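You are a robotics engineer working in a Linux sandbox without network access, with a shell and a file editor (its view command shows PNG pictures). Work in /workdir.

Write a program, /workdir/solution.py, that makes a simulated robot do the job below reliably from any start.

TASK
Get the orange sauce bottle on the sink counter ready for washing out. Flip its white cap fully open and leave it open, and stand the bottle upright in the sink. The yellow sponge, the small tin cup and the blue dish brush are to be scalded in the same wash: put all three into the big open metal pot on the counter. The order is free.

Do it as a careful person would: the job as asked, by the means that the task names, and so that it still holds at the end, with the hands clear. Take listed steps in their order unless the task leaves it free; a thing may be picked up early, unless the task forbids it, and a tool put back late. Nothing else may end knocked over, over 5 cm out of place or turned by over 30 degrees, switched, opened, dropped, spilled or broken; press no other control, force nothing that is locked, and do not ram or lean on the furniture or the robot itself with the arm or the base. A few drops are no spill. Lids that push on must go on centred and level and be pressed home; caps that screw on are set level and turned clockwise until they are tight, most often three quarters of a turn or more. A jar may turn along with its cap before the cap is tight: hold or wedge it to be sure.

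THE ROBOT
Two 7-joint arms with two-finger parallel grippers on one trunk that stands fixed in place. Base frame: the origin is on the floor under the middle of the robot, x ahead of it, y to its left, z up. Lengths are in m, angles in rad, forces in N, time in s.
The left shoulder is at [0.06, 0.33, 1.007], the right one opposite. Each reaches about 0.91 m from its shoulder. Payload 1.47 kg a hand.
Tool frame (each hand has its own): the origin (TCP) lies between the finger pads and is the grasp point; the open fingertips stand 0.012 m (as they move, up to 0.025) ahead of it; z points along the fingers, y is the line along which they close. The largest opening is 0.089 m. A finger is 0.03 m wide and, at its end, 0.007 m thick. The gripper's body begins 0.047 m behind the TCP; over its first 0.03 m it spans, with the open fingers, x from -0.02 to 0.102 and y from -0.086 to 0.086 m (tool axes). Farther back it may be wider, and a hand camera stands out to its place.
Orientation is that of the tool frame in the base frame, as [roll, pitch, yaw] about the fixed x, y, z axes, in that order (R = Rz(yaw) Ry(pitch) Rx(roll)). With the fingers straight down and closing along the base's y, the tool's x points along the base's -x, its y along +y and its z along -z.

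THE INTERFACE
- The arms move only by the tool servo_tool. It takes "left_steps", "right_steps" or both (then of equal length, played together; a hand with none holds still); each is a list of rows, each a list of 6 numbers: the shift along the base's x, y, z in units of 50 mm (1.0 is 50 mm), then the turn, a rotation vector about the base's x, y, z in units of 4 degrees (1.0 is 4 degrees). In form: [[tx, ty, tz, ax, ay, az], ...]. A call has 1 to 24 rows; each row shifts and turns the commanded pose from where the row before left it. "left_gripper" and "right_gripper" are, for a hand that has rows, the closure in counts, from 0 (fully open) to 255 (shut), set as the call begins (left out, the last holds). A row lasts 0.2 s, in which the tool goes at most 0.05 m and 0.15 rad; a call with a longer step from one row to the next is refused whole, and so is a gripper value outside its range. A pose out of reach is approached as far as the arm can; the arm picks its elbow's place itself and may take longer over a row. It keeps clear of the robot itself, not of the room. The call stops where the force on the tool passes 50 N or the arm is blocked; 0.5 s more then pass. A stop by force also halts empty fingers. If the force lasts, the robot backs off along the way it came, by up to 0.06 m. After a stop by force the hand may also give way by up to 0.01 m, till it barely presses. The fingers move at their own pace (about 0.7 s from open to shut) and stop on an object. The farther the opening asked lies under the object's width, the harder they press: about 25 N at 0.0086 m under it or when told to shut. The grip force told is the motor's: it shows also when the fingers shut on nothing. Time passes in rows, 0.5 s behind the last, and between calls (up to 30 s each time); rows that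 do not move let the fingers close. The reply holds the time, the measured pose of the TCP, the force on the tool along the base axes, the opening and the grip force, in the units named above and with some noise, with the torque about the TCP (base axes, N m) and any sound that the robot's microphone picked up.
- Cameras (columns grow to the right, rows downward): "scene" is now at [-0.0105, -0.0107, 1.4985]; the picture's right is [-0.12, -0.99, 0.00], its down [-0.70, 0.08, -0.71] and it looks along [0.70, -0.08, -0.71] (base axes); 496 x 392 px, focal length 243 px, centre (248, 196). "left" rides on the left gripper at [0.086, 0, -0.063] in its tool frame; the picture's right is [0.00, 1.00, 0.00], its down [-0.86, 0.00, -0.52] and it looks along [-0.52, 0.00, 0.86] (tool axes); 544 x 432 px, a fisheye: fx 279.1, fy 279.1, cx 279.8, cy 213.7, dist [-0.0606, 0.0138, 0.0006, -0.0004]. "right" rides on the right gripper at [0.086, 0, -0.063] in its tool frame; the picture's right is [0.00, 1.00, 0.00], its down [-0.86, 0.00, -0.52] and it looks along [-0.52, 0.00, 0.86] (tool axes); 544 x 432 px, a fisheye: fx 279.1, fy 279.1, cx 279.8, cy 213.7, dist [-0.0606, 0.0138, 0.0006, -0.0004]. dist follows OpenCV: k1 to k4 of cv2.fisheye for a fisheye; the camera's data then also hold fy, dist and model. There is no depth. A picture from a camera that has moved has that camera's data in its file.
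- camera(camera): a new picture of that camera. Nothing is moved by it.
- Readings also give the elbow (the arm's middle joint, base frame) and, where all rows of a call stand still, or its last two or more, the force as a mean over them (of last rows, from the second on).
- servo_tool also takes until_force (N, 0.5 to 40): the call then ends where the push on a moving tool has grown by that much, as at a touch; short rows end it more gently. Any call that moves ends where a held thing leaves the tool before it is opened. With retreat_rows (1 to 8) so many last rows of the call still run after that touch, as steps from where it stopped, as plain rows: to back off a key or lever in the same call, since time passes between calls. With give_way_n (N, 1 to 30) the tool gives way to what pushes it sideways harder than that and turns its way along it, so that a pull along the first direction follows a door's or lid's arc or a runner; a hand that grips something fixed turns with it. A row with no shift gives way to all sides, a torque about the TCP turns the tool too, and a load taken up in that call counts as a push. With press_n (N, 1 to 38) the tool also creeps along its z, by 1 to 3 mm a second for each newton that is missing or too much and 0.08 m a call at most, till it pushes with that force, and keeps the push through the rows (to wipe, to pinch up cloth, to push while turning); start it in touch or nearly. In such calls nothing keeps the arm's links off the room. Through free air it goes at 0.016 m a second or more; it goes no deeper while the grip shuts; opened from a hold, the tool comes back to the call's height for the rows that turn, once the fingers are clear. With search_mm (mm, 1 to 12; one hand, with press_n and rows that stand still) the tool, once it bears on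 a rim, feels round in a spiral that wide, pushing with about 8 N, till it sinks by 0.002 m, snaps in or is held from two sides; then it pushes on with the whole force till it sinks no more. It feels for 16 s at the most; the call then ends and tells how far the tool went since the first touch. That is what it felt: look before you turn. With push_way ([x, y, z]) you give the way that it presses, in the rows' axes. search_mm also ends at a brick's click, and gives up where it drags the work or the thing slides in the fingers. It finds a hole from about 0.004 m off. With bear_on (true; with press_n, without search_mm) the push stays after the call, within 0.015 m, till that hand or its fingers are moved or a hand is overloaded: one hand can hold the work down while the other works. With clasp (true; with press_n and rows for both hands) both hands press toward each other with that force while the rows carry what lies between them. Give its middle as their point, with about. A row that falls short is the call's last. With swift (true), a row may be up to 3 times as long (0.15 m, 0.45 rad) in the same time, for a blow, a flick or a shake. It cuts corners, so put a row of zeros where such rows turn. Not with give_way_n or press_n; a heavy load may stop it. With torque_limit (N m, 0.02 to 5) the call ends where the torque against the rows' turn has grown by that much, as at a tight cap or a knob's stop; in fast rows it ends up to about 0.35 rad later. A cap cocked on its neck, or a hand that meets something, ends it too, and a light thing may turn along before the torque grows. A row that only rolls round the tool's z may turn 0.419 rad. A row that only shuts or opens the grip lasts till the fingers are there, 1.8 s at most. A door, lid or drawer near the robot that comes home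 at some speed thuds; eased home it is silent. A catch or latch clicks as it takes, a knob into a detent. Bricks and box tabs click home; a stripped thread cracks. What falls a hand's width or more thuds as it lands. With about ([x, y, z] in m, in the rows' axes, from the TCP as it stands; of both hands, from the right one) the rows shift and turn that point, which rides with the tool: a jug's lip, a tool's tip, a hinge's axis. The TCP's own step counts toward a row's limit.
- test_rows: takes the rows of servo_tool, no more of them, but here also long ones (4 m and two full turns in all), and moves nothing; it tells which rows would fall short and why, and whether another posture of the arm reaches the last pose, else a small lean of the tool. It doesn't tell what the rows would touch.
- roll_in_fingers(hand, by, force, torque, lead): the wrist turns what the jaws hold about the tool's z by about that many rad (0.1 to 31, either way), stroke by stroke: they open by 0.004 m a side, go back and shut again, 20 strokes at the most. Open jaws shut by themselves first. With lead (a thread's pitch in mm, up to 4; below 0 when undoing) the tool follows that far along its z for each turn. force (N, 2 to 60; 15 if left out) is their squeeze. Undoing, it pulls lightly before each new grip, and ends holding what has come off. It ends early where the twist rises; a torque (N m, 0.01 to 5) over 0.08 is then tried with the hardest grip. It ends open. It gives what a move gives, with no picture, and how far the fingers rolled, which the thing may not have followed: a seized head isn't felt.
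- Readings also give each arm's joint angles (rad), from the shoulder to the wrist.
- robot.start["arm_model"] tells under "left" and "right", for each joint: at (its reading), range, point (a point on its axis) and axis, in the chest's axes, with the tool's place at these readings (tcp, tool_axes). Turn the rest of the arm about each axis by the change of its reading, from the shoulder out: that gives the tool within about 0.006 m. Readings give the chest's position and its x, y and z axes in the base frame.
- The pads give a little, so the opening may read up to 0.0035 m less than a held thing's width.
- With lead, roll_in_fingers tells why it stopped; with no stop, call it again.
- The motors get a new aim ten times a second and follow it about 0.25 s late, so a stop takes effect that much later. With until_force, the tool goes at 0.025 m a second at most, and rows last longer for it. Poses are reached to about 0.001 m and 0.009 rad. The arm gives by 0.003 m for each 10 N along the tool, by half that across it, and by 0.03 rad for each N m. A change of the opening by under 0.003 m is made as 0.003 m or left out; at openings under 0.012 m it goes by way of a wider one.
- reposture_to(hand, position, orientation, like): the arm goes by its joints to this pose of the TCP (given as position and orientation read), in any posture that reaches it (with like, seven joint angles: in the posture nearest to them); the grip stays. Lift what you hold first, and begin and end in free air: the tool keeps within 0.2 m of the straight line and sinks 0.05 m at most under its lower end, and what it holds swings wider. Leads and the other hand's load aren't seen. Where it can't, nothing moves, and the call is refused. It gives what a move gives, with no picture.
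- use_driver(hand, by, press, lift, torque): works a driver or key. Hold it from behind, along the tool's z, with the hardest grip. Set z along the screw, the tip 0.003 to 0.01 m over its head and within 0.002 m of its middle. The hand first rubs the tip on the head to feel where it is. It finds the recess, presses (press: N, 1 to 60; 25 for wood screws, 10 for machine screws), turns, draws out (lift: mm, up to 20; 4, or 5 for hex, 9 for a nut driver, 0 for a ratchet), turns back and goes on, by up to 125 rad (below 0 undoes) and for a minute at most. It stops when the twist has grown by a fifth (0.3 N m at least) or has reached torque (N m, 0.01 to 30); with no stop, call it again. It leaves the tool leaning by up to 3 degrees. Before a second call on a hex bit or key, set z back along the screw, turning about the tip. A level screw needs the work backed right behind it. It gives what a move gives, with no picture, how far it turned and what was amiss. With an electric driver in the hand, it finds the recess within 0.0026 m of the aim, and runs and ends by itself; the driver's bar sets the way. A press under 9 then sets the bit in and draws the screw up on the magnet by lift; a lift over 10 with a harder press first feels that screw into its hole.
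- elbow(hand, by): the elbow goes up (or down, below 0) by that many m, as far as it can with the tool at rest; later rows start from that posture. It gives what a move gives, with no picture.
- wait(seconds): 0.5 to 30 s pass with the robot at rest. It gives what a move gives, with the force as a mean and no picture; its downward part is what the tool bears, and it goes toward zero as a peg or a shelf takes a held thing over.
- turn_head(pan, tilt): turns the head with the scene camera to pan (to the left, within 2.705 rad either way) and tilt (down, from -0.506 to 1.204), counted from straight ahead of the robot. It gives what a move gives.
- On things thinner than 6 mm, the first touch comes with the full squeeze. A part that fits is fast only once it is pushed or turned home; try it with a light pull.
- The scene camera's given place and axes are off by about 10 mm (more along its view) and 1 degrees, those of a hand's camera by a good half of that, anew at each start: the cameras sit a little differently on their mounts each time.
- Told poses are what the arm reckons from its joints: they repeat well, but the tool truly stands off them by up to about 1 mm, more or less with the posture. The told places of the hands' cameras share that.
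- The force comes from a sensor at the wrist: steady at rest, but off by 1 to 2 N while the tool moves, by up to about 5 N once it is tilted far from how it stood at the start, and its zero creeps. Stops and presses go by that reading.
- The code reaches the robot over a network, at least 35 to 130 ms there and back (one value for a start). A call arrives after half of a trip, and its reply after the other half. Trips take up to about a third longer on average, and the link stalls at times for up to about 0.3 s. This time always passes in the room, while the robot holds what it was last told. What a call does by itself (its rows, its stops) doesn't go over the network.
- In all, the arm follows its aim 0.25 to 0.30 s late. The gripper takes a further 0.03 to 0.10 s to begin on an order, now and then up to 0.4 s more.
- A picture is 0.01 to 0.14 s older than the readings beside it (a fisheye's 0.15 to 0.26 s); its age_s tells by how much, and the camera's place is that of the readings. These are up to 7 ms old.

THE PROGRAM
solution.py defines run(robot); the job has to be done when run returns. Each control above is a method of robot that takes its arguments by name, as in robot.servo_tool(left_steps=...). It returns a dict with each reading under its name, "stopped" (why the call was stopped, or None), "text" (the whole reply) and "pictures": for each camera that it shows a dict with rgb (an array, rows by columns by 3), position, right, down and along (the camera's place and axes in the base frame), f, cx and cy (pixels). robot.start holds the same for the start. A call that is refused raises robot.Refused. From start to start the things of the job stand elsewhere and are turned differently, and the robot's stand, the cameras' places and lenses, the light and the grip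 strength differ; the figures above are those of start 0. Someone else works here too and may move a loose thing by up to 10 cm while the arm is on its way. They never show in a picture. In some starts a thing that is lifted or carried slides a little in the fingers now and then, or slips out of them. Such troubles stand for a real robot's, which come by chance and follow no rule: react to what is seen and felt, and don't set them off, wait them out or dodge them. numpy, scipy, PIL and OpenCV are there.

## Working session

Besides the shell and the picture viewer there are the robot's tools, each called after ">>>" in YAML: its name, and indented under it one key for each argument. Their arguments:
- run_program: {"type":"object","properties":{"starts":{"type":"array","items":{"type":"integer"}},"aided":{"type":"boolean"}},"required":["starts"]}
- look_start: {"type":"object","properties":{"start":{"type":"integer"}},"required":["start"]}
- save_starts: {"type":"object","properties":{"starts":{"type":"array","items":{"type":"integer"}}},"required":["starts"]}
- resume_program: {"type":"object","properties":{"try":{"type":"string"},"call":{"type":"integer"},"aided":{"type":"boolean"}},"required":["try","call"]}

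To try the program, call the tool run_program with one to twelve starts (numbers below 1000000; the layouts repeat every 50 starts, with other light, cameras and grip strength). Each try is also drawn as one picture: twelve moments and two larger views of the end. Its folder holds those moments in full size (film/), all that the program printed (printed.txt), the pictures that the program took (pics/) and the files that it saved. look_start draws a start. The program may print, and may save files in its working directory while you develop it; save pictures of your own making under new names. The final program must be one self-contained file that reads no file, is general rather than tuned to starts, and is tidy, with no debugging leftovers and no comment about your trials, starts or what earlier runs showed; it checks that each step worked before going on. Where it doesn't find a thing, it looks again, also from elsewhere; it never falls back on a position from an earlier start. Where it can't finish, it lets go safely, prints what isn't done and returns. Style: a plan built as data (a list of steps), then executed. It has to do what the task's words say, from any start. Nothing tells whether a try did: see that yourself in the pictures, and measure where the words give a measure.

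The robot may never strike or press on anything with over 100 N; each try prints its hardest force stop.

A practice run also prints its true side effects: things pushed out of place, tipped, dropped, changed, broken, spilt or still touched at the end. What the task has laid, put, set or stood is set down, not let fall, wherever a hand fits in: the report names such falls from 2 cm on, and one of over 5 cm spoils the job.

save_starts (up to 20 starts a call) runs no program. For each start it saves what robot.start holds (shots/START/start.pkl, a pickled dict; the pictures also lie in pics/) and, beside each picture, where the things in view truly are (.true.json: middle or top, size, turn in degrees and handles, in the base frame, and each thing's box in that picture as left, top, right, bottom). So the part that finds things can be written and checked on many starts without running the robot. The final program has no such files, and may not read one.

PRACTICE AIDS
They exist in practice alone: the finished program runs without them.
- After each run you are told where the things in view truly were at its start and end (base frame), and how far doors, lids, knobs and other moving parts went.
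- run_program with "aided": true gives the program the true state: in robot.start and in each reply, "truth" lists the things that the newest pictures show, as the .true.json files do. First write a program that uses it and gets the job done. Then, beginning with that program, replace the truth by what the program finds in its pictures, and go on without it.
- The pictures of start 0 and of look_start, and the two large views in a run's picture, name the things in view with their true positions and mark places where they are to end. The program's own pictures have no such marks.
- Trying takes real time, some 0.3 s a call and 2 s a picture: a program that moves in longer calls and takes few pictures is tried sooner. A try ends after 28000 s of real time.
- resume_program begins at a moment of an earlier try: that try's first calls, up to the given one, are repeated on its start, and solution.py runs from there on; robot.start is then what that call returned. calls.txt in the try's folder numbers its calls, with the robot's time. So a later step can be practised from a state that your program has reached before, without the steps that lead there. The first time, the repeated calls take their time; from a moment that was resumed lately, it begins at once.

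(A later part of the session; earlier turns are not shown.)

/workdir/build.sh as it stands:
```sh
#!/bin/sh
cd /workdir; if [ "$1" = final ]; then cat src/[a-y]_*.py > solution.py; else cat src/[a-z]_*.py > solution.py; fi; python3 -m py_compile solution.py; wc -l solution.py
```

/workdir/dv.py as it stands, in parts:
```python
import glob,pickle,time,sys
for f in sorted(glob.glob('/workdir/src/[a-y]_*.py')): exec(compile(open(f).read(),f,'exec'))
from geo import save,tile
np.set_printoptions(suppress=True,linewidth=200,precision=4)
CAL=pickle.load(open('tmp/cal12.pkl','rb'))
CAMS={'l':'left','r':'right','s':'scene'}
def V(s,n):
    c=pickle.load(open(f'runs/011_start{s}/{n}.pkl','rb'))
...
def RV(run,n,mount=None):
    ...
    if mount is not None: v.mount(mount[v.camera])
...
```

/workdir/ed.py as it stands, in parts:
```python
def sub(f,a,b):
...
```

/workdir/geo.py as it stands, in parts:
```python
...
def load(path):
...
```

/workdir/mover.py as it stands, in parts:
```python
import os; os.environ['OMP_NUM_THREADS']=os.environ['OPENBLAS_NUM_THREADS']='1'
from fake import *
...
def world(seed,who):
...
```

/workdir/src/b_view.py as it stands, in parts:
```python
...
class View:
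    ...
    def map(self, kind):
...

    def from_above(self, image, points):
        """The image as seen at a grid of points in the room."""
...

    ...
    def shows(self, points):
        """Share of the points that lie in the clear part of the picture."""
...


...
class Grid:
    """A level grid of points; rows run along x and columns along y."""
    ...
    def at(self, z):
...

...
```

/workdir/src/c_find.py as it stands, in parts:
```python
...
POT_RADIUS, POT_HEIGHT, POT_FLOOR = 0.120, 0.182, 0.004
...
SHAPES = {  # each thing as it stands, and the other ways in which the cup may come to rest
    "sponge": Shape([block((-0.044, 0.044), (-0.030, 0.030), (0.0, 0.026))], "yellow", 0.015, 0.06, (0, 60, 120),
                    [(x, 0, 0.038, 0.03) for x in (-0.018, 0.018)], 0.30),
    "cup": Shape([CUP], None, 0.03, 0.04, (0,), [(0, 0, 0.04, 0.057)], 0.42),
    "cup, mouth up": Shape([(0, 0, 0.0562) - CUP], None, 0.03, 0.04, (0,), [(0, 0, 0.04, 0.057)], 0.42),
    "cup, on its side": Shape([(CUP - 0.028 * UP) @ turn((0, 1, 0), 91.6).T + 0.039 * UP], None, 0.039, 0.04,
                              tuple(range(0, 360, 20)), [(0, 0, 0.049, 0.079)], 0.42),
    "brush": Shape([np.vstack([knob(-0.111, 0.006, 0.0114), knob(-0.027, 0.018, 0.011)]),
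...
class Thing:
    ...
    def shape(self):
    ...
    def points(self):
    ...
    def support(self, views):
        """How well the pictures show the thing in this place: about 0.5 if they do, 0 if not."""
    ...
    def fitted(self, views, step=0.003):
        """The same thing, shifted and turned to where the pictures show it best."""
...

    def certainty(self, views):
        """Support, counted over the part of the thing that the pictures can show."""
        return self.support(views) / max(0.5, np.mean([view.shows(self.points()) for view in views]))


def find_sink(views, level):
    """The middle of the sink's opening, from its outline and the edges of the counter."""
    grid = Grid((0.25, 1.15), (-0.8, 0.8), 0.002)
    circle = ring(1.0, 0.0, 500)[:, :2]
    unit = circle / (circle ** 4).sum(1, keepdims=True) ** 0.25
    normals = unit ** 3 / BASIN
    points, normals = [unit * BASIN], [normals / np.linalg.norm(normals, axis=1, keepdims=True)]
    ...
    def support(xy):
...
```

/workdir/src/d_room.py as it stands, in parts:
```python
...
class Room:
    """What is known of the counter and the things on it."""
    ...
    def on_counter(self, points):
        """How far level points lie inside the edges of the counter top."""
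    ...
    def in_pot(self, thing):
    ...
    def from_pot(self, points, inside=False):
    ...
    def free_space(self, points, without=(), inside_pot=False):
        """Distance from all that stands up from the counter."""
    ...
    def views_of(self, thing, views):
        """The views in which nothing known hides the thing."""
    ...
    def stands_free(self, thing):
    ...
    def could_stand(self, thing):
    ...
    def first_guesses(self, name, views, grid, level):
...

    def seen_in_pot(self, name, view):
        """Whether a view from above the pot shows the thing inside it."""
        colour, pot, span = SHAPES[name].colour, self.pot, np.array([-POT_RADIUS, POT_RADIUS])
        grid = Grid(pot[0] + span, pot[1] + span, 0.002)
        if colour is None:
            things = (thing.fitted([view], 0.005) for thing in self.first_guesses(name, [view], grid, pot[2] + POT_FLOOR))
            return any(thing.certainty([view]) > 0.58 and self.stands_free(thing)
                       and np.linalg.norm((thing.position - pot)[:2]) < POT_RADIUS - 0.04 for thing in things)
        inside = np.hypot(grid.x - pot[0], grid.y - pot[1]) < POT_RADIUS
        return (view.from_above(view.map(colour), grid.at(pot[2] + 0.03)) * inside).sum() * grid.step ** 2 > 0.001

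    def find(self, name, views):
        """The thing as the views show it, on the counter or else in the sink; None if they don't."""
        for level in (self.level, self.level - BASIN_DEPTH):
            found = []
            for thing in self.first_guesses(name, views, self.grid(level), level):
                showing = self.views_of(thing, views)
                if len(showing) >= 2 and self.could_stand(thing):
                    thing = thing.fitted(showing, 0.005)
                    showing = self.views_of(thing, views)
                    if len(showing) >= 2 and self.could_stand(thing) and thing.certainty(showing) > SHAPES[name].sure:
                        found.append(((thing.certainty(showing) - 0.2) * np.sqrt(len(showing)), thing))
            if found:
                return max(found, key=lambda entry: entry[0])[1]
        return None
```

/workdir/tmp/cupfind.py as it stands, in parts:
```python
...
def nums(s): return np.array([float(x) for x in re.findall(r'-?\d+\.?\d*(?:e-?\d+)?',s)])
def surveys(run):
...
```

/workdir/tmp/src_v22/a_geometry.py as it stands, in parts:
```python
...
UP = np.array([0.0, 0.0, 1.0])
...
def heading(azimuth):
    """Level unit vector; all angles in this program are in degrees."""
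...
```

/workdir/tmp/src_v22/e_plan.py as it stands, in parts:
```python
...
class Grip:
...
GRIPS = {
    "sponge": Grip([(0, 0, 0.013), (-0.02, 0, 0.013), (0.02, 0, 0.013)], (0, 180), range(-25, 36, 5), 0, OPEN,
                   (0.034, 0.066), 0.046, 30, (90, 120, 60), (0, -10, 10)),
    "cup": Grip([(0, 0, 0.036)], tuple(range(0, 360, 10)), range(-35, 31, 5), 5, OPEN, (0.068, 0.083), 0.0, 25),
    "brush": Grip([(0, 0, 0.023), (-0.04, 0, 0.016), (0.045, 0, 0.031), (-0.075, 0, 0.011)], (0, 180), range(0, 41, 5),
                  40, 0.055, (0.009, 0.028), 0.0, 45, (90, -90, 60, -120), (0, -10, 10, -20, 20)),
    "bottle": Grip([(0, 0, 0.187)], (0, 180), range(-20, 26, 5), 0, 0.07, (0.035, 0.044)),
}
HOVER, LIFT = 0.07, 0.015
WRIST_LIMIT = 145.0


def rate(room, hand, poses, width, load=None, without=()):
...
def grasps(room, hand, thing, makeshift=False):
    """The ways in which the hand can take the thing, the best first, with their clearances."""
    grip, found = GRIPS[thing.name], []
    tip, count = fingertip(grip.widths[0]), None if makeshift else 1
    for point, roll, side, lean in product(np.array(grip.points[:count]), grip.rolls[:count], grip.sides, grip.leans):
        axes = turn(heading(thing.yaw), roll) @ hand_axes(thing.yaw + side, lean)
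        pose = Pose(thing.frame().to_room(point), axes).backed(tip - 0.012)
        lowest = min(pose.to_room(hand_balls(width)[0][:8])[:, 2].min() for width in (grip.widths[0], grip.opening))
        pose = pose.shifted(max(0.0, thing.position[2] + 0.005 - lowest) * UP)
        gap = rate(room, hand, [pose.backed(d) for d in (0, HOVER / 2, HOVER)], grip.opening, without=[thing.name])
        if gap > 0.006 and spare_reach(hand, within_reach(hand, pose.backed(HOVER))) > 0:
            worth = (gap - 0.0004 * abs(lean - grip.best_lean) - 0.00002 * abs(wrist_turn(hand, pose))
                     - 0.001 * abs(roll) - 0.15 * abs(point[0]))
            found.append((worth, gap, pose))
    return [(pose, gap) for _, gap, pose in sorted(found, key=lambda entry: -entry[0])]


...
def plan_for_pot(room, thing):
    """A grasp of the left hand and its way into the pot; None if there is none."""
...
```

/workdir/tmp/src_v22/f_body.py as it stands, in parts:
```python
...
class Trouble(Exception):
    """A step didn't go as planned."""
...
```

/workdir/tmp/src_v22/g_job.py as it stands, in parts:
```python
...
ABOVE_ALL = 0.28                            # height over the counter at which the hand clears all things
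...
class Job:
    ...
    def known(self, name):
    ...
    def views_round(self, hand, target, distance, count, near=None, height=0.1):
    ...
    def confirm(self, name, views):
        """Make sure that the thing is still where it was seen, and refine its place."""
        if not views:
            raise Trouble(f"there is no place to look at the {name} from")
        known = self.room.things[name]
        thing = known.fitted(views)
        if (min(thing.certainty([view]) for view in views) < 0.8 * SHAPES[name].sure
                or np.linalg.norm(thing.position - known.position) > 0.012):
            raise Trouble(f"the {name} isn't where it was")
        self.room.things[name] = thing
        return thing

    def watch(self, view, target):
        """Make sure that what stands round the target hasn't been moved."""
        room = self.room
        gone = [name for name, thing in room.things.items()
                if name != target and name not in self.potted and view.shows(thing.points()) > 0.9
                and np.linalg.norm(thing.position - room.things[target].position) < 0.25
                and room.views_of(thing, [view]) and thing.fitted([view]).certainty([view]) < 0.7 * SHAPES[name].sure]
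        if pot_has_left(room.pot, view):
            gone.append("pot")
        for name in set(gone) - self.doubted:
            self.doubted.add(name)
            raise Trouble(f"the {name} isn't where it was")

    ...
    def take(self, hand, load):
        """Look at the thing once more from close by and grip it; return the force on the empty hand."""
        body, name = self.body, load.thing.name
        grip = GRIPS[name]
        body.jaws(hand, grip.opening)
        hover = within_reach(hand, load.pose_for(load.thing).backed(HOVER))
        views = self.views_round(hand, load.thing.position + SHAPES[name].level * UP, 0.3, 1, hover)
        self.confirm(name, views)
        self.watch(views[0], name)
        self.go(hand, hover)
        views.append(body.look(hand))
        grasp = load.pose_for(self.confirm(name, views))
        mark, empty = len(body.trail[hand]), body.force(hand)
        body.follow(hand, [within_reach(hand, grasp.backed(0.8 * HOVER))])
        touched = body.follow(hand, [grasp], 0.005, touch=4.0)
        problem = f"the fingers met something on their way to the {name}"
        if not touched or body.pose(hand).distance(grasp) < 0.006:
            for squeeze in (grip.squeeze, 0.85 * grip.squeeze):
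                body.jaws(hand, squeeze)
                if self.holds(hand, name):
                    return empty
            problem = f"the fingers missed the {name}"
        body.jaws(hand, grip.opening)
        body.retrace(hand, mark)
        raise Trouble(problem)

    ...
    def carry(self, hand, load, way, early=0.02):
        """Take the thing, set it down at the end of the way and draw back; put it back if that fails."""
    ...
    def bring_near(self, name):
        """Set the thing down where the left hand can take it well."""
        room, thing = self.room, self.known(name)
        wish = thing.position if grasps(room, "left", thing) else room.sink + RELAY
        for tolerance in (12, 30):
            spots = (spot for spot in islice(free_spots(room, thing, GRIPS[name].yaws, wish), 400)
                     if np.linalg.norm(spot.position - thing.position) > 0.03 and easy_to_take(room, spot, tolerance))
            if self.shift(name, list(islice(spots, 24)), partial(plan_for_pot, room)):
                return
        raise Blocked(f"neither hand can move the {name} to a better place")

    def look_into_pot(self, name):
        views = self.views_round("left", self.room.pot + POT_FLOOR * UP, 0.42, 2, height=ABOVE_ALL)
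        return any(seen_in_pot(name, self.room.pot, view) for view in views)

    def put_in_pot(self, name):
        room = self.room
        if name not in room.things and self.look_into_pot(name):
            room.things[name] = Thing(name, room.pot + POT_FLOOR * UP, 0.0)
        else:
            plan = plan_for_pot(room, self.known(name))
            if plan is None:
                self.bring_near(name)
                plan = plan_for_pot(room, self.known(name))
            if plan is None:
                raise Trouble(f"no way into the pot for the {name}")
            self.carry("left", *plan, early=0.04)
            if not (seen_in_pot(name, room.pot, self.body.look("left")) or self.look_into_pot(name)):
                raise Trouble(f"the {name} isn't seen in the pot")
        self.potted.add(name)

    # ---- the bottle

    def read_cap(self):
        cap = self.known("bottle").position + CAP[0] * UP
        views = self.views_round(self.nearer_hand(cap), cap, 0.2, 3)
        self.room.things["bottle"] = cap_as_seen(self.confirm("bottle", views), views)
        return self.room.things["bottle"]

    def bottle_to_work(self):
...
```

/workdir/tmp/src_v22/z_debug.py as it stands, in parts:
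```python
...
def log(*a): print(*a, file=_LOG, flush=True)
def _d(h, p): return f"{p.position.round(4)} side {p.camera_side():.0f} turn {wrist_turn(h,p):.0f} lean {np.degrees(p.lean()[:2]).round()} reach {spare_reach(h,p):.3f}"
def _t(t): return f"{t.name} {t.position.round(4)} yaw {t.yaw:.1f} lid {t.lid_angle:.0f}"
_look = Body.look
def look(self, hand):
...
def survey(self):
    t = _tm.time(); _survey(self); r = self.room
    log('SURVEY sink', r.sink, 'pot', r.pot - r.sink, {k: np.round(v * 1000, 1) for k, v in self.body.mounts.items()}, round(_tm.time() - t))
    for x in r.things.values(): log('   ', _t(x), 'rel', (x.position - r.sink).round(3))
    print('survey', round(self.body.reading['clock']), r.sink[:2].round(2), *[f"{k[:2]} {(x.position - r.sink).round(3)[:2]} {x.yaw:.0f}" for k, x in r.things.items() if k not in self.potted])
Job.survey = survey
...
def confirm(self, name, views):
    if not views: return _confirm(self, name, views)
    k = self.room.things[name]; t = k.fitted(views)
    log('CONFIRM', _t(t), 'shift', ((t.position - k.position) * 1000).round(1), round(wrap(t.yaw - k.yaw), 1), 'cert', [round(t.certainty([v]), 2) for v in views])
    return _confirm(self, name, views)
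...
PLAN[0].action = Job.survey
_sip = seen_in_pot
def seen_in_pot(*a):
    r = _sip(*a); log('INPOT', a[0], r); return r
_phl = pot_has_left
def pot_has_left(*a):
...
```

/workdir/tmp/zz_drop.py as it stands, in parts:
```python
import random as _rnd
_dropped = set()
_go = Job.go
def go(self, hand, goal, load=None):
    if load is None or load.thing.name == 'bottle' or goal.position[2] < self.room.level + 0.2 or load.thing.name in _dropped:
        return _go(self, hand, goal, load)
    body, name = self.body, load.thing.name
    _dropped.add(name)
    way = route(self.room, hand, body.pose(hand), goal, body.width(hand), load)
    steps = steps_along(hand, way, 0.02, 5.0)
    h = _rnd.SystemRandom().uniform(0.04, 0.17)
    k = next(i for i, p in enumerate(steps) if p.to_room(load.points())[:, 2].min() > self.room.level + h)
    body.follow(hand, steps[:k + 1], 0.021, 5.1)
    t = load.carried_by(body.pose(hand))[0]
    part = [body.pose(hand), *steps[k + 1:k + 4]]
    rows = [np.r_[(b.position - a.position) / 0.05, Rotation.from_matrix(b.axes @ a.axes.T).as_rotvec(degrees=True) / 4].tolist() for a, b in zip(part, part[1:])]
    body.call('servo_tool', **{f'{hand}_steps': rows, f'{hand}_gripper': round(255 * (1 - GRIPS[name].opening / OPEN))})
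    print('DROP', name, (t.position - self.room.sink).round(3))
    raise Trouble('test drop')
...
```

```bash
cd /workdir; python3 - <<'E'
from ed import sub
sub('c_find.py','[(0, 0, 0.049, 0.079)], 0.42),','[(0, 0, 0.049, 0.079)], 0.52),')
sub('c_find.py','''    def certainty(self, views):
''','''    def refitted(self, views):
        """Fitted to the views, in whichever of its look-alike forms they show best."""
        forms = [form for form in SHAPES if form.startswith(self.name) and SHAPES[form].turns == self.shape.turns]
        return max((replace(self, form=form).fitted(views) for form in forms), key=lambda thing: thing.support(views))

    def certainty(self, views):
''')
sub('d_room.py','thing.certainty(showing) > SHAPES[name].sure','thing.certainty(showing) > thing.shape.sure')
s=open('src/d_room.py').read()
a=s.index('    def seen_in_pot'); b=s.index('    def find(self')
s=s[:a]+'''    def find_in_pot(self, name, view):
        """The thing as a view from above shows it inside the pot; None if it doesn't."""
        colour, floor, span = SHAPES[name].colour, self.pot + POT_FLOOR * UP, np.array([-POT_RADIUS, POT_RADIUS])
        grid = Grid(floor[0] + span, floor[1] + span, 0.002)
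        if colour:
            inside = np.hypot(grid.x - floor[0], grid.y - floor[1]) < POT_RADIUS
            area = (view.from_above(view.map(colour), grid.at(floor[2] + 0.026)) * inside).sum() * grid.step ** 2
            return self.things.get(name, Thing(name, floor, 0.0)) if area > 0.001 else None
        things = (thing.fitted([view], 0.005) for thing in self.first_guesses(name, [view], grid, floor[2]))
        return max((thing for thing in things if thing.certainty([view]) > 0.58 and self.stands_free(thing)
                    and np.linalg.norm(thing.position - floor) < POT_RADIUS - 0.035),
                   key=lambda thing: thing.support([view]), default=None)

'''+s[b:]
open('src/d_room.py','w').write(s)
sub('e_plan.py','''    "bottle": Grip([(0, 0, 0.187)], (0, 180), range(-20, 26, 5), 0, 0.07, (0.035, 0.044)),
}
''','''    "bottle": Grip([(0, 0, 0.187)], (0, 180), range(-20, 26, 5), 0, 0.07, (0.035, 0.044)),
}
GRIPS["cup, mouth up"] = GRIPS["cup"]
GRIPS["cup, on its side"] = replace(GRIPS["cup"], points=[(0, 0, 0.039)], sides=(0, 180), leans=range(-30, 31, 5),
                                    yaws=(0, 30, -30), rolls=(0, -15, 15, -30, 30))
''')
sub('e_plan.py','grip, found = GRIPS[thing.name], []','grip, found = GRIPS[thing.form], []')
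sub('g_job.py','''        thing = known.fitted(views)
        if (min(thing.certainty([view]) for view in views) < 0.8 * SHAPES[name].sure
''','''        thing = known.refitted(views)
        if (min(thing.certainty([view]) for view in views) < 0.8 * SHAPES[name].sure
''')
sub('g_job.py','thing.fitted([view]).certainty([view]) < 0.7 * SHAPES[name].sure]','thing.refitted([view]).certainty([view]) < 0.7 * SHAPES[name].sure]')
sub('g_job.py','load.thing.position + SHAPES[name].level * UP','load.thing.position + load.thing.shape.level * UP')
sub('g_job.py','GRIPS[name].yaws','GRIPS[thing.form].yaws')
s=open('src/g_job.py').read()
a=s.index('    def look_into_pot'); b=s.index('    # ---- the bottle')
s=s[:a]+'''    def look_into_pot(self, name):
        views = self.views_round("left", self.room.pot + POT_FLOOR * UP, 0.42, 2, height=ABOVE_ALL)
        return next(filter(None, (self.room.find_in_pot(name, view) for view in views)), None)

    def put_in_pot(self, name):
        room = self.room
        inside = None if name in room.things else self.look_into_pot(name)
        if inside is None:
            plan = plan_for_pot(room, self.known(name))
            if plan is None:
                self.bring_near(name)
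                plan = plan_for_pot(room, self.known(name))
            if plan is None:
                raise Trouble(f"no way into the pot for the {name}")
            self.carry("left", *plan, early=0.04)
            inside = room.find_in_pot(name, self.body.look("left")) or self.look_into_pot(name)
        if inside is None:
            raise Trouble(f"the {name} isn't seen in the pot")
        room.things[name] = inside
        self.potted.add(name)

'''+s[b:]
open('src/g_job.py','w').write(s)
sub('z_debug.py','''_sip = seen_in_pot
def seen_in_pot(*a):
    r = _sip(*a); log('INPOT', a[0], r); return r
''','''_sip = Room.find_in_pot
def _fip(self, *a):
    r = _sip(self, *a); log('INPOT', a[0], r is not None, r and _t(r)); return r
Room.find_in_pot = _fip
''')
sub('z_debug.py','f"{t.name} {t.position.round(4)}','f"{t.form} {t.position.round(4)}')
sub('z_debug.py','t = k.fitted(views)','t = k.refitted(views)')
sub('z_debug.py','f"{k[:2]} {(x.position','f"{k[:2]}{x.form[len(k):]} {(x.position')
E
sed -i 's/^dv.seen_in_pot=.*/Room.find_in_pot=lambda s,n,v:s.things[n]/' fake.py
./build.sh; awk 'length > 120 {print FILENAME": "FNR": "length}' src/[a-g]*.py
cat > tmp/potfind.py <<'E'
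import sys; sys.path.insert(0,'/workdir/tmp')
from cupfind import *
def cases(run):
    L=open(f'runs/{run}/log.txt').read().split('\n'); room=surveys(run)[0][2]; things={}; out=[]
    for l in L:
        if l.startswith('  view'): last=int(l.split()[1])
        if l.startswith('SET'): v=nums(l); things[l.split()[1]]=Thing(l.split()[1],v[:3],v[3])
        if l.startswith('INPOT') and l.split()[1] in('cup','sponge'):
            out.append((run,last,room,{k:t for k,t in things.items() if room.in_pot(t)},l))
    return out
def two(a):
    run,n,room,things,l=a; room.things=things; v=RV(run,n); t=time.time(); r=room.find_in_pot('cup',v)
    k=things.get('cup')
    return f"{run} v{n} {l} cup known {k is not None} -> "+('None' if r is None else f"{r.form} c{r.certainty([v]):.2f} off {None if k is None else ((r.position-k.position)*1000).round()}")+f' {time.time()-t:.0f}s'
if __name__=='__main__':
    jobs=[x for p in sys.argv[1:] for r in sorted(glob.glob('runs/'+p)) for x in cases(r[5:])]
    with mp.Pool(2) as P:
        for s in P.imap(two,jobs): print(s,flush=True)
E
timeout 550 python3 tmp/potfind.py '02[0-3]_*' > tmp/pf.txt; grep -c "known False -> None" tmp/pf.txt; grep -v "known False -> None" tmp/pf.txt
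```

```text
1679 solution.py
50
020_start104 v20 INPOT cup True cup known True -> cup c0.95 off [ 0. -2.  0.] 1s
020_start14 v20 INPOT cup True cup known True -> cup c0.84 off [ 2. -1.  0.] 1s
020_start15 v20 INPOT cup True cup known True -> cup c0.74 off [3. 1. 0.] 0s
020_start16 v20 INPOT cup True cup known True -> cup c0.88 off [1. 0. 0.] 0s
020_start17 v20 INPOT cup True cup known True -> cup c0.73 off [-0. -1.  0.] 0s
020_start18 v20 INPOT cup True cup known True -> cup c0.76 off [1. 2. 0.] 0s
020_start19 v20 INPOT cup True cup known True -> cup c0.93 off [3. 0. 0.] 1s
020_start51 v20 INPOT cup True cup known True -> cup c0.86 off [ 3. -1.  0.] 1s
020_start55 v20 INPOT cup True cup known True -> cup c0.85 off [2. 0. 0.] 1s
020_start62 v31 INPOT cup True cup known True -> cup c0.86 off [4. 0. 0.] 1s
020_start7 v20 INPOT cup True cup known True -> cup c0.73 off [1. 2. 0.] 1s
020_start8 v20 INPOT cup True cup known True -> cup c0.88 off [4. 0. 0.] 0s
021_start150 v20 INPOT cup True cup known True -> cup c0.93 off [ 1. -2.  0.] 1s
021_start153 v20 INPOT cup True cup known True -> cup c1.00 off [ 0. -2.  0.] 1s
021_start156 v20 INPOT cup True cup known True -> cup c1.01 off [-6.  2.  0.] 1s
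021_start159 v20 INPOT cup True cup known True -> cup c0.96 off [0. 0. 0.] 0s
021_start160 v20 INPOT cup True cup known True -> cup c0.90 off [ 0. -3.  0.] 1s
021_start161 v20 INPOT cup True cup known True -> cup c0.95 off [-3. -2.  0.] 1s
021_start163 v20 INPOT cup True cup known True -> cup c1.01 off [0. 1. 0.] 1s
021_start165 v20 INPOT cup True cup known True -> cup c0.91 off [4. 1. 0.] 0s
021_start167 v20 INPOT cup True cup known True -> cup c0.99 off [4. 2. 0.] 0s
021_start202 v20 INPOT cup True cup known True -> cup c1.06 off [ 4. -3.  0.] 1s
021_start218 v20 INPOT cup True cup known True -> cup c0.93 off [ 2. -0.  0.] 1s
021_start251 v20 INPOT cup True cup known True -> cup c1.05 off [ 1. -0.  0.] 0s
022_start104 v20 INPOT cup True cup known True -> cup c0.89 off [1. 0. 0.] 1s
022_start163 v31 INPOT cup True cup known True -> cup c0.98 off [2. 4. 0.] 1s
022_start218 v20 INPOT cup True cup known True -> cup c0.91 off [ 0. -0.  0.] 1s
022_start251 v20 INPOT cup True cup known True -> cup c0.99 off [-2.  1.  0.] 1s
022_start62 v20 INPOT cup True cup known True -> cup c0.79 off [-0. -0.  0.] 0s
022_start7 v20 INPOT cup True cup known True -> cup c0.76 off [-2.  0.  0.] 1s
023_start0 v42 INPOT cup True cup known True -> cup c0.81 off [5. 2. 0.] 1s
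023_start6 v42 INPOT cup True cup known True -> cup c0.86 off [2. 4. 0.] 1s
023_start9 v42 INPOT cup True cup known True -> cup c0.94 off [ 0. -1.  0.] 0s
```

```bash
cd /workdir; timeout 570 python3 tmp/cupfind.py "(0,1)" '02[0-3]_*' | cut -c5-200
```

```text
start104 v9 old [0.5898 0.3177] | on  [0.536 0.427] 96 c0.54 n5 s0.76 | dn [0.59  0.318] 0 c0.62 n3 s0.73 | dn [0.59  0.318] 0 c0.62 n3 s0.73 12s
start14 v9 old [0.6416 0.2653] | dn [0.642 0.265] 0 c0.61 n5 s0.93 | on  [0.541 0.366] 96 c0.47 n6 s0.65 | on  [0.541 0.366] 96 c0.47 n6 s0.65 13s
start15 v9 old [0.6903 0.3177] | dn [0.69  0.318] 0 c0.55 n5 s0.78 | mou [0.684 0.321] 0 c0.42 n5 s0.49 | on  [ 0.488 -0.328] -3 c0.34 n5 s0.32 12s
start16 v9 old [0.6397 0.2681] | dn [0.64  0.268] 0 c0.61 n5 s0.92 | mou [0.634 0.272] 0 c0.46 n4 s0.53 | on  [0.702 0.501] 5 c0.46 n4 s0.52 13s
start17 v9 old [0.639  0.2176] | dn [0.639 0.218] 0 c0.70 n4 s1.01 | mou [0.634 0.223] 0 c0.49 n4 s0.59 | on  [0.701 0.453] 5 c0.42 n5 s0.49 12s
start18 v9 old [0.6392 0.2682] | dn [0.639 0.268] 0 c0.54 n5 s0.75 | mou [0.634 0.273] 0 c0.40 n4 s0.41 | dn [0.526 0.142] 0 c0.36 n6 s0.39 13s
start19 v9 old [0.69  0.217] | dn [0.69  0.217] 0 c0.56 n6 s0.89 | on  [0.587 0.344] 5 c0.40 n6 s0.50 | on  [0.587 0.344] 5 c0.40 n6 s0.50 13s
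start51 v9 old [0.7412 0.3685] | on  [ 0.536 -0.208] -1 c0.41 n7 s0.55 | dn [0.741 0.369] 0 c0.43 n5 s0.51 | dn [0.741 0.369] 0 c0.43 n5 s0.51 13s
start55 v9 old [0.6889 0.218 ] | dn [0.689 0.218] 0 c0.55 n6 s0.87 | on  [ 0.661 -0.622] -157 c0.44 n4 s0.48 | on  [ 0.661 -0.622] -157 c0.44 n4 s0.48 14s
start62 v9 old [0.5896 0.2647] | dn [0.59  0.265] 0 c0.59 n3 s0.67 | on  [0.591 0.257] 4 c0.44 n3 s0.42 | on  [0.535 0.368] -81 c0.37 n5 s0.39 14s
start7 v9 old [0.6396 0.217 ] | dn [0.64  0.217] 0 c0.59 n4 s0.78 | mou [0.634 0.223] 0 c0.47 n4 s0.54 | on  [0.7   0.453] 5 c0.40 n5 s0.44 13s
start8 v9 old [0.6407 0.3184] | on  [0.575 0.426] 97 c0.49 n5 s0.65 | dn [0.641 0.318] 0 c0.53 n3 s0.56 | dn [0.641 0.318] 0 c0.53 n3 s0.56 15s
start150 v9 old [0.6895 0.2661] | dn [0.689 0.266] 0 c0.51 n5 s0.68 | on  [ 0.49  -0.379] 1 c0.46 n4 s0.52 | on  [ 0.49  -0.379] 1 c0.46 n4 s0.52 14s
start153 v9 old [0.6888 0.3173] | dn [0.689 0.317] 0 c0.45 n5 s0.56 | on  [0.594 0.424] 95 c0.39 n5 s0.43 | on  [0.594 0.424] 95 c0.39 n5 s0.43 14s
start156 v9 old [0.6885 0.2174] | dn [0.689 0.217] 0 c0.61 n6 s0.99 | on  [ 0.491 -0.416] 3 c0.46 n3 s0.45 | on  [ 0.491 -0.416] 3 c0.46 n3 s0.45 14s
start159 v9 old [0.6398 0.317 ] | dn [0.64  0.317] 0 c0.60 n3 s0.69 | on  [0.69  0.415] 102 c0.50 n5 s0.66 | on  [0.69  0.415] 102 c0.50 n5 s0.66 14s
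start160 v9 old [0.6878 0.2677] | dn [0.688 0.268] 0 c0.52 n5 s0.72 | on  [ 0.491 -0.377] 1 c0.50 n4 s0.61 | on  [ 0.491 -0.377] 1 c0.50 n4 s0.61 13s
start161 v9 old [0.6911 0.2176] | dn [0.691 0.218] 0 c0.54 n6 s0.84 | on  [ 0.49  -0.416] 1 c0.56 n3 s0.62 | on  [ 0.49  -0.416] 1 c0.56 n3 s0.62 14s
start163 v9 old [0.6871 0.3157] | dn [0.687 0.316] 0 c0.53 n5 s0.73 | on  [0.623 0.426] 95 c0.40 n5 s0.44 | on  [0.623 0.426] 95 c0.40 n5 s0.44 13s
start165 v9 old [0.6887 0.3166] | dn [0.689 0.317] 0 c0.52 n5 s0.71 | on  [0.748 0.579] 3 c0.42 n4 s0.43 | on  [0.748 0.579] 3 c0.42 n4 s0.43 13s
start167 v9 old [0.6393 0.2184] | dn [0.639 0.218] 0 c0.60 n4 s0.80 | on  [0.7   0.454] 5 c0.45 n5 s0.55 | on  [0.7   0.454] 5 c0.45 n5 s0.55 13s
start202 v9 old [0.6895 0.2171] | dn [0.69  0.217] 0 c0.61 n6 s1.02 | mou [0.685 0.213] 0 c0.42 n6 s0.54 | on  [0.749 0.455] 7 c0.40 n5 s0.44 13s
start218 v9 old [0.639  0.2662] | dn [0.639 0.266] 0 c0.62 n5 s0.94 | mou [0.634 0.271] 0 c0.44 n4 s0.47 | dn [0.526 0.14 ] 0 c0.35 n6 s0.37 13s
start251 v9 old [0.741  0.3682] | dn [0.741 0.368] 0 c0.52 n5 s0.73 | on  [0.664 0.457] 95 c0.47 n4 s0.54 | on  [0.664 0.457] 95 c0.47 n4 s0.54 13s
start104 v9 old [0.5895 0.3172] | dn [0.59  0.317] 0 c0.59 n3 s0.68 | on  [0.537 0.412] 96 c0.50 n5 s0.66 | on  [0.537 0.412] 96 c0.50 n5 s0.66 13s
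start163 v9 old [0.6874 0.3162] | dn [0.687 0.316] 0 c0.55 n5 s0.77 | on  [0.622 0.426] 96 c0.41 n5 s0.46 | on  [0.622 0.426] 96 c0.41 n5 s0.46 13s
start218 v9 old [0.6391 0.2665] | dn [0.639 0.267] 0 c0.60 n5 s0.90 | mou [0.634 0.272] 0 c0.42 n4 s0.45 | dn [0.526 0.14 ] 0 c0.36 n6 s0.38 12s
start251 v9 old [0.7409 0.3684] | dn [0.741 0.368] 0 c0.50 n5 s0.66 | on  [0.663 0.457] 97 c0.49 n4 s0.58 | on  [0.663 0.457] 97 c0.49 n4 s0.58 13s
start62 v9 old [0.5897 0.2652] | dn [0.59  0.265] 0 c0.58 n3 s0.65 | on  [0.586 0.257] -80 c0.44 n3 s0.42 | on  [0.651 0.518] 4 c0.43 n3 s0.40 13s
start7 v9 old [0.6387 0.2176] | dn [0.639 0.217] 0 c0.59 n4 s0.79 | mou [0.634 0.222] 0 c0.46 n4 s0.51 | on  [0.7   0.453] 5 c0.40 n5 s0.44 13s
start0 v9 old [0.6907 0.2663] | dn [0.691 0.266] 0 c0.54 n5 s0.77 | on  [ 0.488 -0.378] 0 c0.52 n4 s0.65 | on  [ 0.488 -0.378] 0 c0.52 n4 s0.65 12s
start1 v9 old [0.74   0.3684] | dn [0.74  0.369] 0 c0.53 n5 s0.75 | on  [ 0.537 -0.287] -2 c0.45 n6 s0.60 | on  [ 0.537 -0.287] -2 c0.45 n6 s0.60 13s
start2 v9 old [0.6907 0.2169] | dn [0.691 0.217] 0 c0.58 n6 s0.94 | on  [0.747 0.445] 93 c0.44 n5 s0.54 | on  [0.747 0.445] 93 c0.44 n5 s0.54 13s
start3 v9 old [0.6891 0.3176] | dn [0.689 0.318] 0 c0.47 n5 s0.61 | on  [0.629 0.428] 94 c0.40 n5 s0.46 | on  [0.629 0.428] 94 c0.40 n5 s0.46 13s
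start4 v9 old [0.589  0.3177] | dn [0.589 0.318] 0 c0.59 n3 s0.67 | mou [0.584 0.322] 0 c0.44 n3 s0.42 | on  [0.534 0.427] -83 c0.38 n5 s0.41 12s
start5 v9 old [0.6892 0.2182] | dn [0.689 0.218] 0 c0.58 n6 s0.93 | on  [ 0.491 -0.425] 1 c0.46 n4 s0.53 | on  [ 0.491 -0.425] 1 c0.46 n4 s0.53 13s
start6 v9 old [0.6893 0.2176] | dn [0.689 0.218] 0 c0.65 n5 s1.00 | on  [ 0.492 -0.207] 1 c0.37 n7 s0.44 | on  [ 0.492 -0.207] 1 c0.37 n7 s0.44 13s
start9 v9 old [0.6404 0.3172] | on  [0.539 0.423] 96 c0.49 n5 s0.66 | dn [0.64  0.317] 0 c0.56 n3 s0.63 | dn [0.64  0.317] 0 c0.56 n3 s0.63 13s
```

```bash
cd /workdir; cat > tmp/flat.py <<'E'
import sys; sys.path.insert(0,'/workdir/tmp')
from cupfind import *
def flat(th,views,r=0.03,blur=0):
    g=Grid(th.position[0]+np.array([-r,r]),th.position[1]+np.array([-r,r]),0.002).at(th.position[2])
    P=[v.from_above(v.rgb,g).astype(np.float32).mean(2) for v in views]
    if blur: P=[p-cv2.GaussianBlur(p,(0,0),blur) for p in P]
    C=np.corrcoef([p.ravel() for p in P]); return np.median(C[np.triu_indices(len(P),1)])
TRUE={'023_start1':(0.762,0.358),'023_start2':(0.753,0.283),'023_start3':(0.762,0.332)}
def two(a):
    run,last,room,m,old=a; views=[RV(run,n,m) for n in range(last-8,last+1)]; found=[]
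    true=old[:2] if old is not None else TRUE[run]
    for th in room.first_guesses('cup',views,room.grid(room.level),room.level):
        sh=room.views_of(th,views)
        if len(sh)>=2 and room.could_stand(th):
            th=th.fitted(sh,0.005); sh=room.views_of(th,views)
            if len(sh)>=2 and room.could_stand(th):
                c=th.certainty(sh)
                if c>0.3: found.append((run,last,th.form,th.position-room.sink,np.linalg.norm(th.position[:2]-true),c,len(sh),flat(th,sh),flat(th,sh,0.03,4),flat(th,sh,0.04,4)))
    return found
if __name__=='__main__':
    jobs=[x for r in sorted(glob.glob('runs/023_*')) for x in surveys(r[5:])[0:3:2]]+[x for r in sorted(glob.glob('runs/02[01]_*')) for x in surveys(r[5:])[:1]]
    with mp.Pool(2) as P: F=sum(P.map(two,jobs,1),[])
    pickle.dump(F,open('tmp/flat.pkl','wb'))
E
timeout 575 python3 tmp/flat.py; python3 - <<'E'
import pickle,numpy as np
np.set_printoptions(suppress=True,precision=2,linewidth=160)
F=pickle.load(open('/workdir/tmp/flat.pkl','rb'))
T=np.array([f[5:] for f in F if f[4]<0.015]); N=np.array([f[5:] for f in F if f[4]>0.06])
for n,A in(('true',T),('false',N),('false c>0.42',N[N[:,0]>0.42])): print(n,len(A)); print(np.percentile(A,[0,2,10,50,90,98,100],axis=0))
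for f in F:
    if f[4]>0.06 and f[5]>0.38 and f[8]<0.6: print(f[0],f[2],f[3][:2],np.array(f[4:]))
E
```

```text
true 130
[[ 0.3   3.   -0.26 -0.13 -0.1 ]
 [ 0.3   3.   -0.16 -0.12 -0.07]
 [ 0.33  3.   -0.01 -0.05  0.  ]
 [ 0.42  5.    0.2   0.06  0.13]
 [ 0.62  6.    0.52  0.24  0.31]
 [ 0.74  6.    0.74  0.38  0.4 ]
 [ 0.79  6.    0.76  0.59  0.55]]
false 447
[[ 0.3   2.   -0.04  0.06 -0.03]
 [ 0.3   2.    0.16  0.26  0.45]
 [ 0.31  3.    0.52  0.51  0.59]
 [ 0.35  5.    0.92  0.85  0.84]
 [ 0.44  6.    0.98  0.95  0.93]
 [ 0.49  7.    0.99  0.97  0.95]
 [ 0.56  8.    0.99  0.98  0.98]]
false c>0.42 62
[[ 0.42  2.   -0.04  0.1   0.43]
 [ 0.42  2.    0.27  0.48  0.45]
 [ 0.43  3.    0.6   0.57  0.55]
 [ 0.45  4.    0.93  0.88  0.88]
 [ 0.5   5.    0.99  0.96  0.95]
 [ 0.54  5.78  0.99  0.97  0.96]
 [ 0.56  6.    0.99  0.98  0.96]]
023_start2 cup [0.05 0.78] [0.24 0.4  5.   0.64 0.5  0.61]
023_start2 cup, mouth up [0.04 0.78] [0.24 0.38 5.   0.71 0.48 0.61]
023_start2 cup [0.05 0.78] [0.17 0.4  5.   0.61 0.5  0.54]
023_start2 cup, on its side [0.03 0.78] [0.17 0.44 5.   0.6  0.53 0.46]
023_start4 cup, on its side [-0.08  0.64] [0.07 0.45 5.   0.77 0.52 0.48]
023_start5 cup, on its side [-0.23 -0.1 ] [0.67 0.46 4.   0.66 0.53 0.56]
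020_start104 cup, on its side [-0.12  0.63] [0.13 0.38 5.   0.54 0.39 0.38]
020_start14 cup [0.03 0.73] [0.19 0.4  5.   0.1  0.28 0.54]
020_start14 cup, on its side [0.03 0.78] [0.24 0.44 4.   0.63 0.56 0.6 ]
020_start15 cup, on its side [0.15 0.46] [0.2  0.4  2.   0.67 0.39 0.5 ]
021_start161 cup, mouth up [0.14 0.58] [0.17 0.38 4.   0.54 0.42 0.81]
021_start161 cup, mouth up [0.14 0.45] [0.19 0.38 3.   0.63 0.34 0.77]
021_start163 cup [0.16 0.46] [ 0.21  0.43  2.   -0.04  0.1   0.68]
021_start251 cup, on its side [-0.1   0.65] [0.13 0.46 4.   0.52 0.56 0.43]
021_start251 cup, on its side [-0.13  0.64] [0.14 0.43 4.   0.31 0.47 0.51]
```

```bash
cd /workdir; python3 - <<'E'
import pickle,numpy as np
F=pickle.load(open('/workdir/tmp/flat.pkl','rb'))
for f in F:
    if f[4]<0.015 and f[8]>0.33: print(f[0],f[1],f[2],f[3][:2].round(2),np.array(f[4:]).round(2))
from ed import sub
sub('c_find.py','[(0, 0, 0.049, 0.079)], 0.52),','[(0, 0, 0.049, 0.079)], 0.50),')
sub('c_find.py','''        return self.support(views) / max(0.5, np.mean([view.shows(self.points()) for view in views]))
''','''        return self.support(views) / max(0.5, np.mean([view.shows(self.points()) for view in views]))

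    def is_pattern(self, views):
        """Whether its place looks alike from all sides, as a print on the surface does and bare metal doesn't."""
        patch = Grid(*(self.position[:2, None] + (-0.03, 0.03)), 0.002).at(self.position[2])
        greys = [view.from_above(view.rgb, patch).mean(2) for view in views]
        likeness = np.corrcoef([(grey - cv2.GaussianBlur(grey, (0, 0), 4)).ravel() for grey in greys])
        return self.shape.colour is None and np.median(likeness[np.triu_indices(len(views), 1)]) > 0.55
''')
sub('d_room.py','''                    if len(showing) >= 2 and self.could_stand(thing) and thing.certainty(showing) > thing.shape.sure:
''','''                    if (len(showing) >= 2 and self.could_stand(thing) and not thing.is_pattern(showing)
                            and thing.certainty(showing) > thing.shape.sure):
''')
sub('d_room.py','''        if colour:
            inside''','''        if colour is not None:
            inside''')
E
cat > tmp/cf2.py <<'E'
import sys; sys.path.insert(0,'/workdir/tmp')
from cupfind import *
def two(a):
    run,last,room,m,old=a; views=[RV(run,n,m) for n in range(last-8,last+1)]; r=room.find('cup',views)
    ok=r is not None and old is not None and r.form=='cup' and np.linalg.norm(r.position-old)<0.002
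    return '' if ok else f'{run} {last} old {old} new {r}\n'
if __name__=='__main__':
    jobs=[x for p in sys.argv[1:] for r in sorted(glob.glob('runs/'+p)) for x in surveys(r[5:])[0:3:2]]
    with mp.Pool(2) as P: print(len(jobs),''.join(P.map(two,jobs,1)))
E
timeout 570 python3 tmp/cf2.py '02[0-3]_*'
```

```text
023_start9 9 cup [-0.03  0.54] [0.   0.56 3.   0.74 0.38 0.18]
020_start104 9 cup [-0.03  0.54] [0.   0.62 3.   0.72 0.35 0.26]
020_start104 9 cup, mouth up [-0.03  0.55] [0.   0.5  3.   0.74 0.39 0.38]
020_start104 9 cup, on its side [-0.03  0.56] [0.01 0.48 3.   0.76 0.59 0.47]
020_start8 9 cup, mouth up [-0.03  0.55] [0.01 0.47 3.   0.62 0.4  0.55]
021_start167 9 cup, on its side [-0.03  0.56] [0.01 0.38 4.   0.44 0.33 0.19]
021_start251 9 cup, on its side [-0.04  0.54] [0.01 0.31 5.   0.33 0.37 0.24]
46 023_start1 38 old None new Thing(form='cup, on its side', position=array([0.7609, 0.3595, 0.8282]), yaw=np.float64(-135.11357483847365), lid_angle=0.0)
023_start2 38 old None new Thing(form='cup, on its side', position=array([0.7547, 0.283 , 0.8301]), yaw=np.float64(149.7844512959531), lid_angle=0.0)
023_start3 38 old None new Thing(form='cup, on its side', position=array([0.7618, 0.3323, 0.8316]), yaw=np.float64(-121.7089912129594), lid_angle=0.0)
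023_start4 38 old [0.5286 0.4838 0.8289] new Thing(form='cup, mouth up', position=array([0.5237, 0.4784, 0.8289]), yaw=0.0, lid_angle=0.0)
```

```bash
cd /workdir; cat > tmp/lying.py <<'E'
import sys; sys.path.insert(0,'/workdir')
import os; os.environ['OMP_NUM_THREADS']=os.environ['OPENBLAS_NUM_THREADS']='1'
from mover import *
def two(seed):
    j,_=world(seed,'none'); r=j.room; rng=np.random.default_rng(seed)
    r.things['sponge']=Thing('sponge',r.pot+[-0.025,0.045,0.004],30); j.potted.add('sponge')
    while True:
        t=Thing('cup, on its side',r.sink+[-0.025,0.57,0]+rng.uniform(0,0.17)*heading(rng.uniform(0,360)),rng.uniform(-180,180))
        p=t.points()
        if r.on_counter(p).min()>0 and r.free_space(p,['cup']).min()>0.0: break
    r.things['cup']=t; t0=time.time()
    try: j.put_in_pot('cup'); res='ok'
    except Trouble as e: res=str(e)
    return f"{seed} stand {(r.sink[:2]-[0.718,-0.275]).round(2)} rel {(t.position-r.sink)[:2].round(3)} yaw {t.yaw:.0f} gap {r.from_pot(p).min():.3f} {j.moves} {res} {time.time()-t0:.0f}s"
with mp.Pool(2) as P:
    for s in P.imap(two,range(int(sys.argv[1]),int(sys.argv[2]))): print(s,flush=True)
E
timeout 570 python3 tmp/lying.py 0 40
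```

```text
0 stand [0.05 0.05] rel [-0.038  0.677] yaw -165 gap 0.105 ['cuL'] ok 3s
1 stand [0.  0.1] rel [0.058 0.543] yaw -128 gap 0.030 ['cuL', 'cuL'] ok 8s
2 stand [-0.05 -0.05] rel [-0.038  0.612] yaw 113 gap 0.075 ['cuL'] ok 3s
3 stand [-0.1  -0.05] rel [-0.024  0.585] yaw 108 gap 0.073 ['cuL'] ok 3s
4 stand [0.05 0.1 ] rel [-0.036  0.561] yaw -44 gap 0.041 ['cuL'] ok 4s
5 stand [ 0.05 -0.05] rel [0.021 0.586] yaw -42 gap 0.058 ['cuL'] ok 3s
6 stand [0.   0.05] rel [-0.076  0.646] yaw -47 gap 0.100 ['cuL'] ok 3s
7 stand [0.05 0.05] rel [-0.037  0.606] yaw 134 gap 0.076 ['cuL'] ok 3s
8 stand [-0.05 -0.05] rel [0.03  0.566] yaw -65 gap 0.043 ['cuL'] ok 3s
9 stand [0.05 0.1 ] rel [-0.059  0.714] yaw 37 gap 0.133 ['cuL'] ok 3s
10 stand [0.05 0.  ] rel [0.018 0.727] yaw 118 gap 0.157 ['cuL'] ok 3s
11 stand [-0.1  0.1] rel [-0.047  0.57 ] yaw 37 gap 0.047 ['cuL'] ok 3s
12 stand [-0.05  0.1 ] rel [0.015 0.556] yaw -112 gap 0.037 ['cuL'] ok 3s
13 stand [0.05 0.1 ] rel [0.014 0.591] yaw 161 gap 0.061 ['cuL'] ok 3s
14 stand [0.05 0.05] rel [-0.116  0.678] yaw 73 gap 0.132 ['cuL'] ok 3s
15 stand [0.05 0.05] rel [-0.032  0.567] yaw -127 gap 0.045 ['cuL'] ok 3s
16 stand [0.  0.1] rel [-0.112  0.611] yaw -146 gap 0.094 ['cuL'] ok 3s
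17 stand [ 0.05 -0.05] rel [0.051 0.692] yaw 21 gap 0.162 ['cuL'] ok 3s
18 stand [-0.05 -0.05] rel [-0.011  0.567] yaw 23 gap 0.038 ['cuL'] ok 3s
19 stand [0. 0.] rel [0.039 0.538] yaw -81 gap 0.022 ['cuL'] ok 3s
20 stand [-0.05  0.  ] rel [-0.071  0.582] yaw -136 gap 0.068 ['cuL'] ok 3s
21 stand [0.05 0.  ] rel [-0.129  0.488] yaw 76 gap 0.018 [] neither hand can move the cup to a better place 2s
22 stand [-0.05  0.05] rel [-0.005  0.629] yaw -148 gap 0.091 ['cuL'] ok 3s
23 stand [0.05 0.  ] rel [-0.036  0.554] yaw 127 gap 0.038 ['cuL'] ok 3s
24 stand [-0.05  0.1 ] rel [-0.071  0.602] yaw 27 gap 0.079 ['cuL'] ok 3s
25 stand [-0.1  0.1] rel [0.002 0.57 ] yaw -102 gap 0.054 ['cuL'] ok 3s
26 stand [0.   0.05] rel [-0.017  0.653] yaw -156 gap 0.095 ['cuL'] ok 3s
27 stand [ 0.05 -0.05] rel [-0.071  0.679] yaw -136 gap 0.116 ['cuL'] ok 3s
28 stand [ 0.05 -0.05] rel [-0.02   0.572] yaw -61 gap 0.053 ['cuL'] ok 3s
29 stand [-0.1   0.05] rel [-0.034  0.57 ] yaw 7 gap 0.053 ['cuL'] ok 3s
30 stand [-0.05  0.1 ] rel [-0.061  0.587] yaw -147 gap 0.072 ['cuL'] ok 3s
31 stand [0.05 0.  ] rel [0.115 0.633] yaw 62 gap 0.140 ['cuL', 'cuL'] ok 8s
32 stand [-0.1  0.1] rel [-0.049  0.558] yaw -44 gap 0.043 ['cuL'] ok 3s
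33 stand [0. 0.] rel [-0.094  0.539] yaw 147 gap 0.039 ['cuL', 'cuL'] ok 8s
34 stand [-0.1  -0.05] rel [-0.025  0.57 ] yaw -93 gap 0.059 ['cuL'] ok 3s
35 stand [-0.05  0.1 ] rel [-0.081  0.585] yaw 157 gap 0.070 ['cuL'] ok 3s
36 stand [-0.1  0. ] rel [-0.05   0.588] yaw 142 gap 0.066 ['cuL'] ok 3s
37 stand [0.05 0.05] rel [-0.075  0.678] yaw -18 gap 0.115 ['cuL'] ok 3s
38 stand [0. 0.] rel [-0.025  0.653] yaw 79 gap 0.096 ['cuL'] ok 3s
39 stand [ 0.   -0.05] rel [-0.108  0.549] yaw -131 gap 0.059 ['cuL'] ok 3s
```

```bash
cd /workdir; ./build.sh; sed -e "s/^_dropped = set()/_dropped = {'sponge', 'brush'}/" -e "s/uniform(0.04, 0.17)/uniform(0.04, 0.13)/" tmp/zz_drop.py >> solution.py; python3 -m py_compile solution.py
```

```text
1687 solution.py
```

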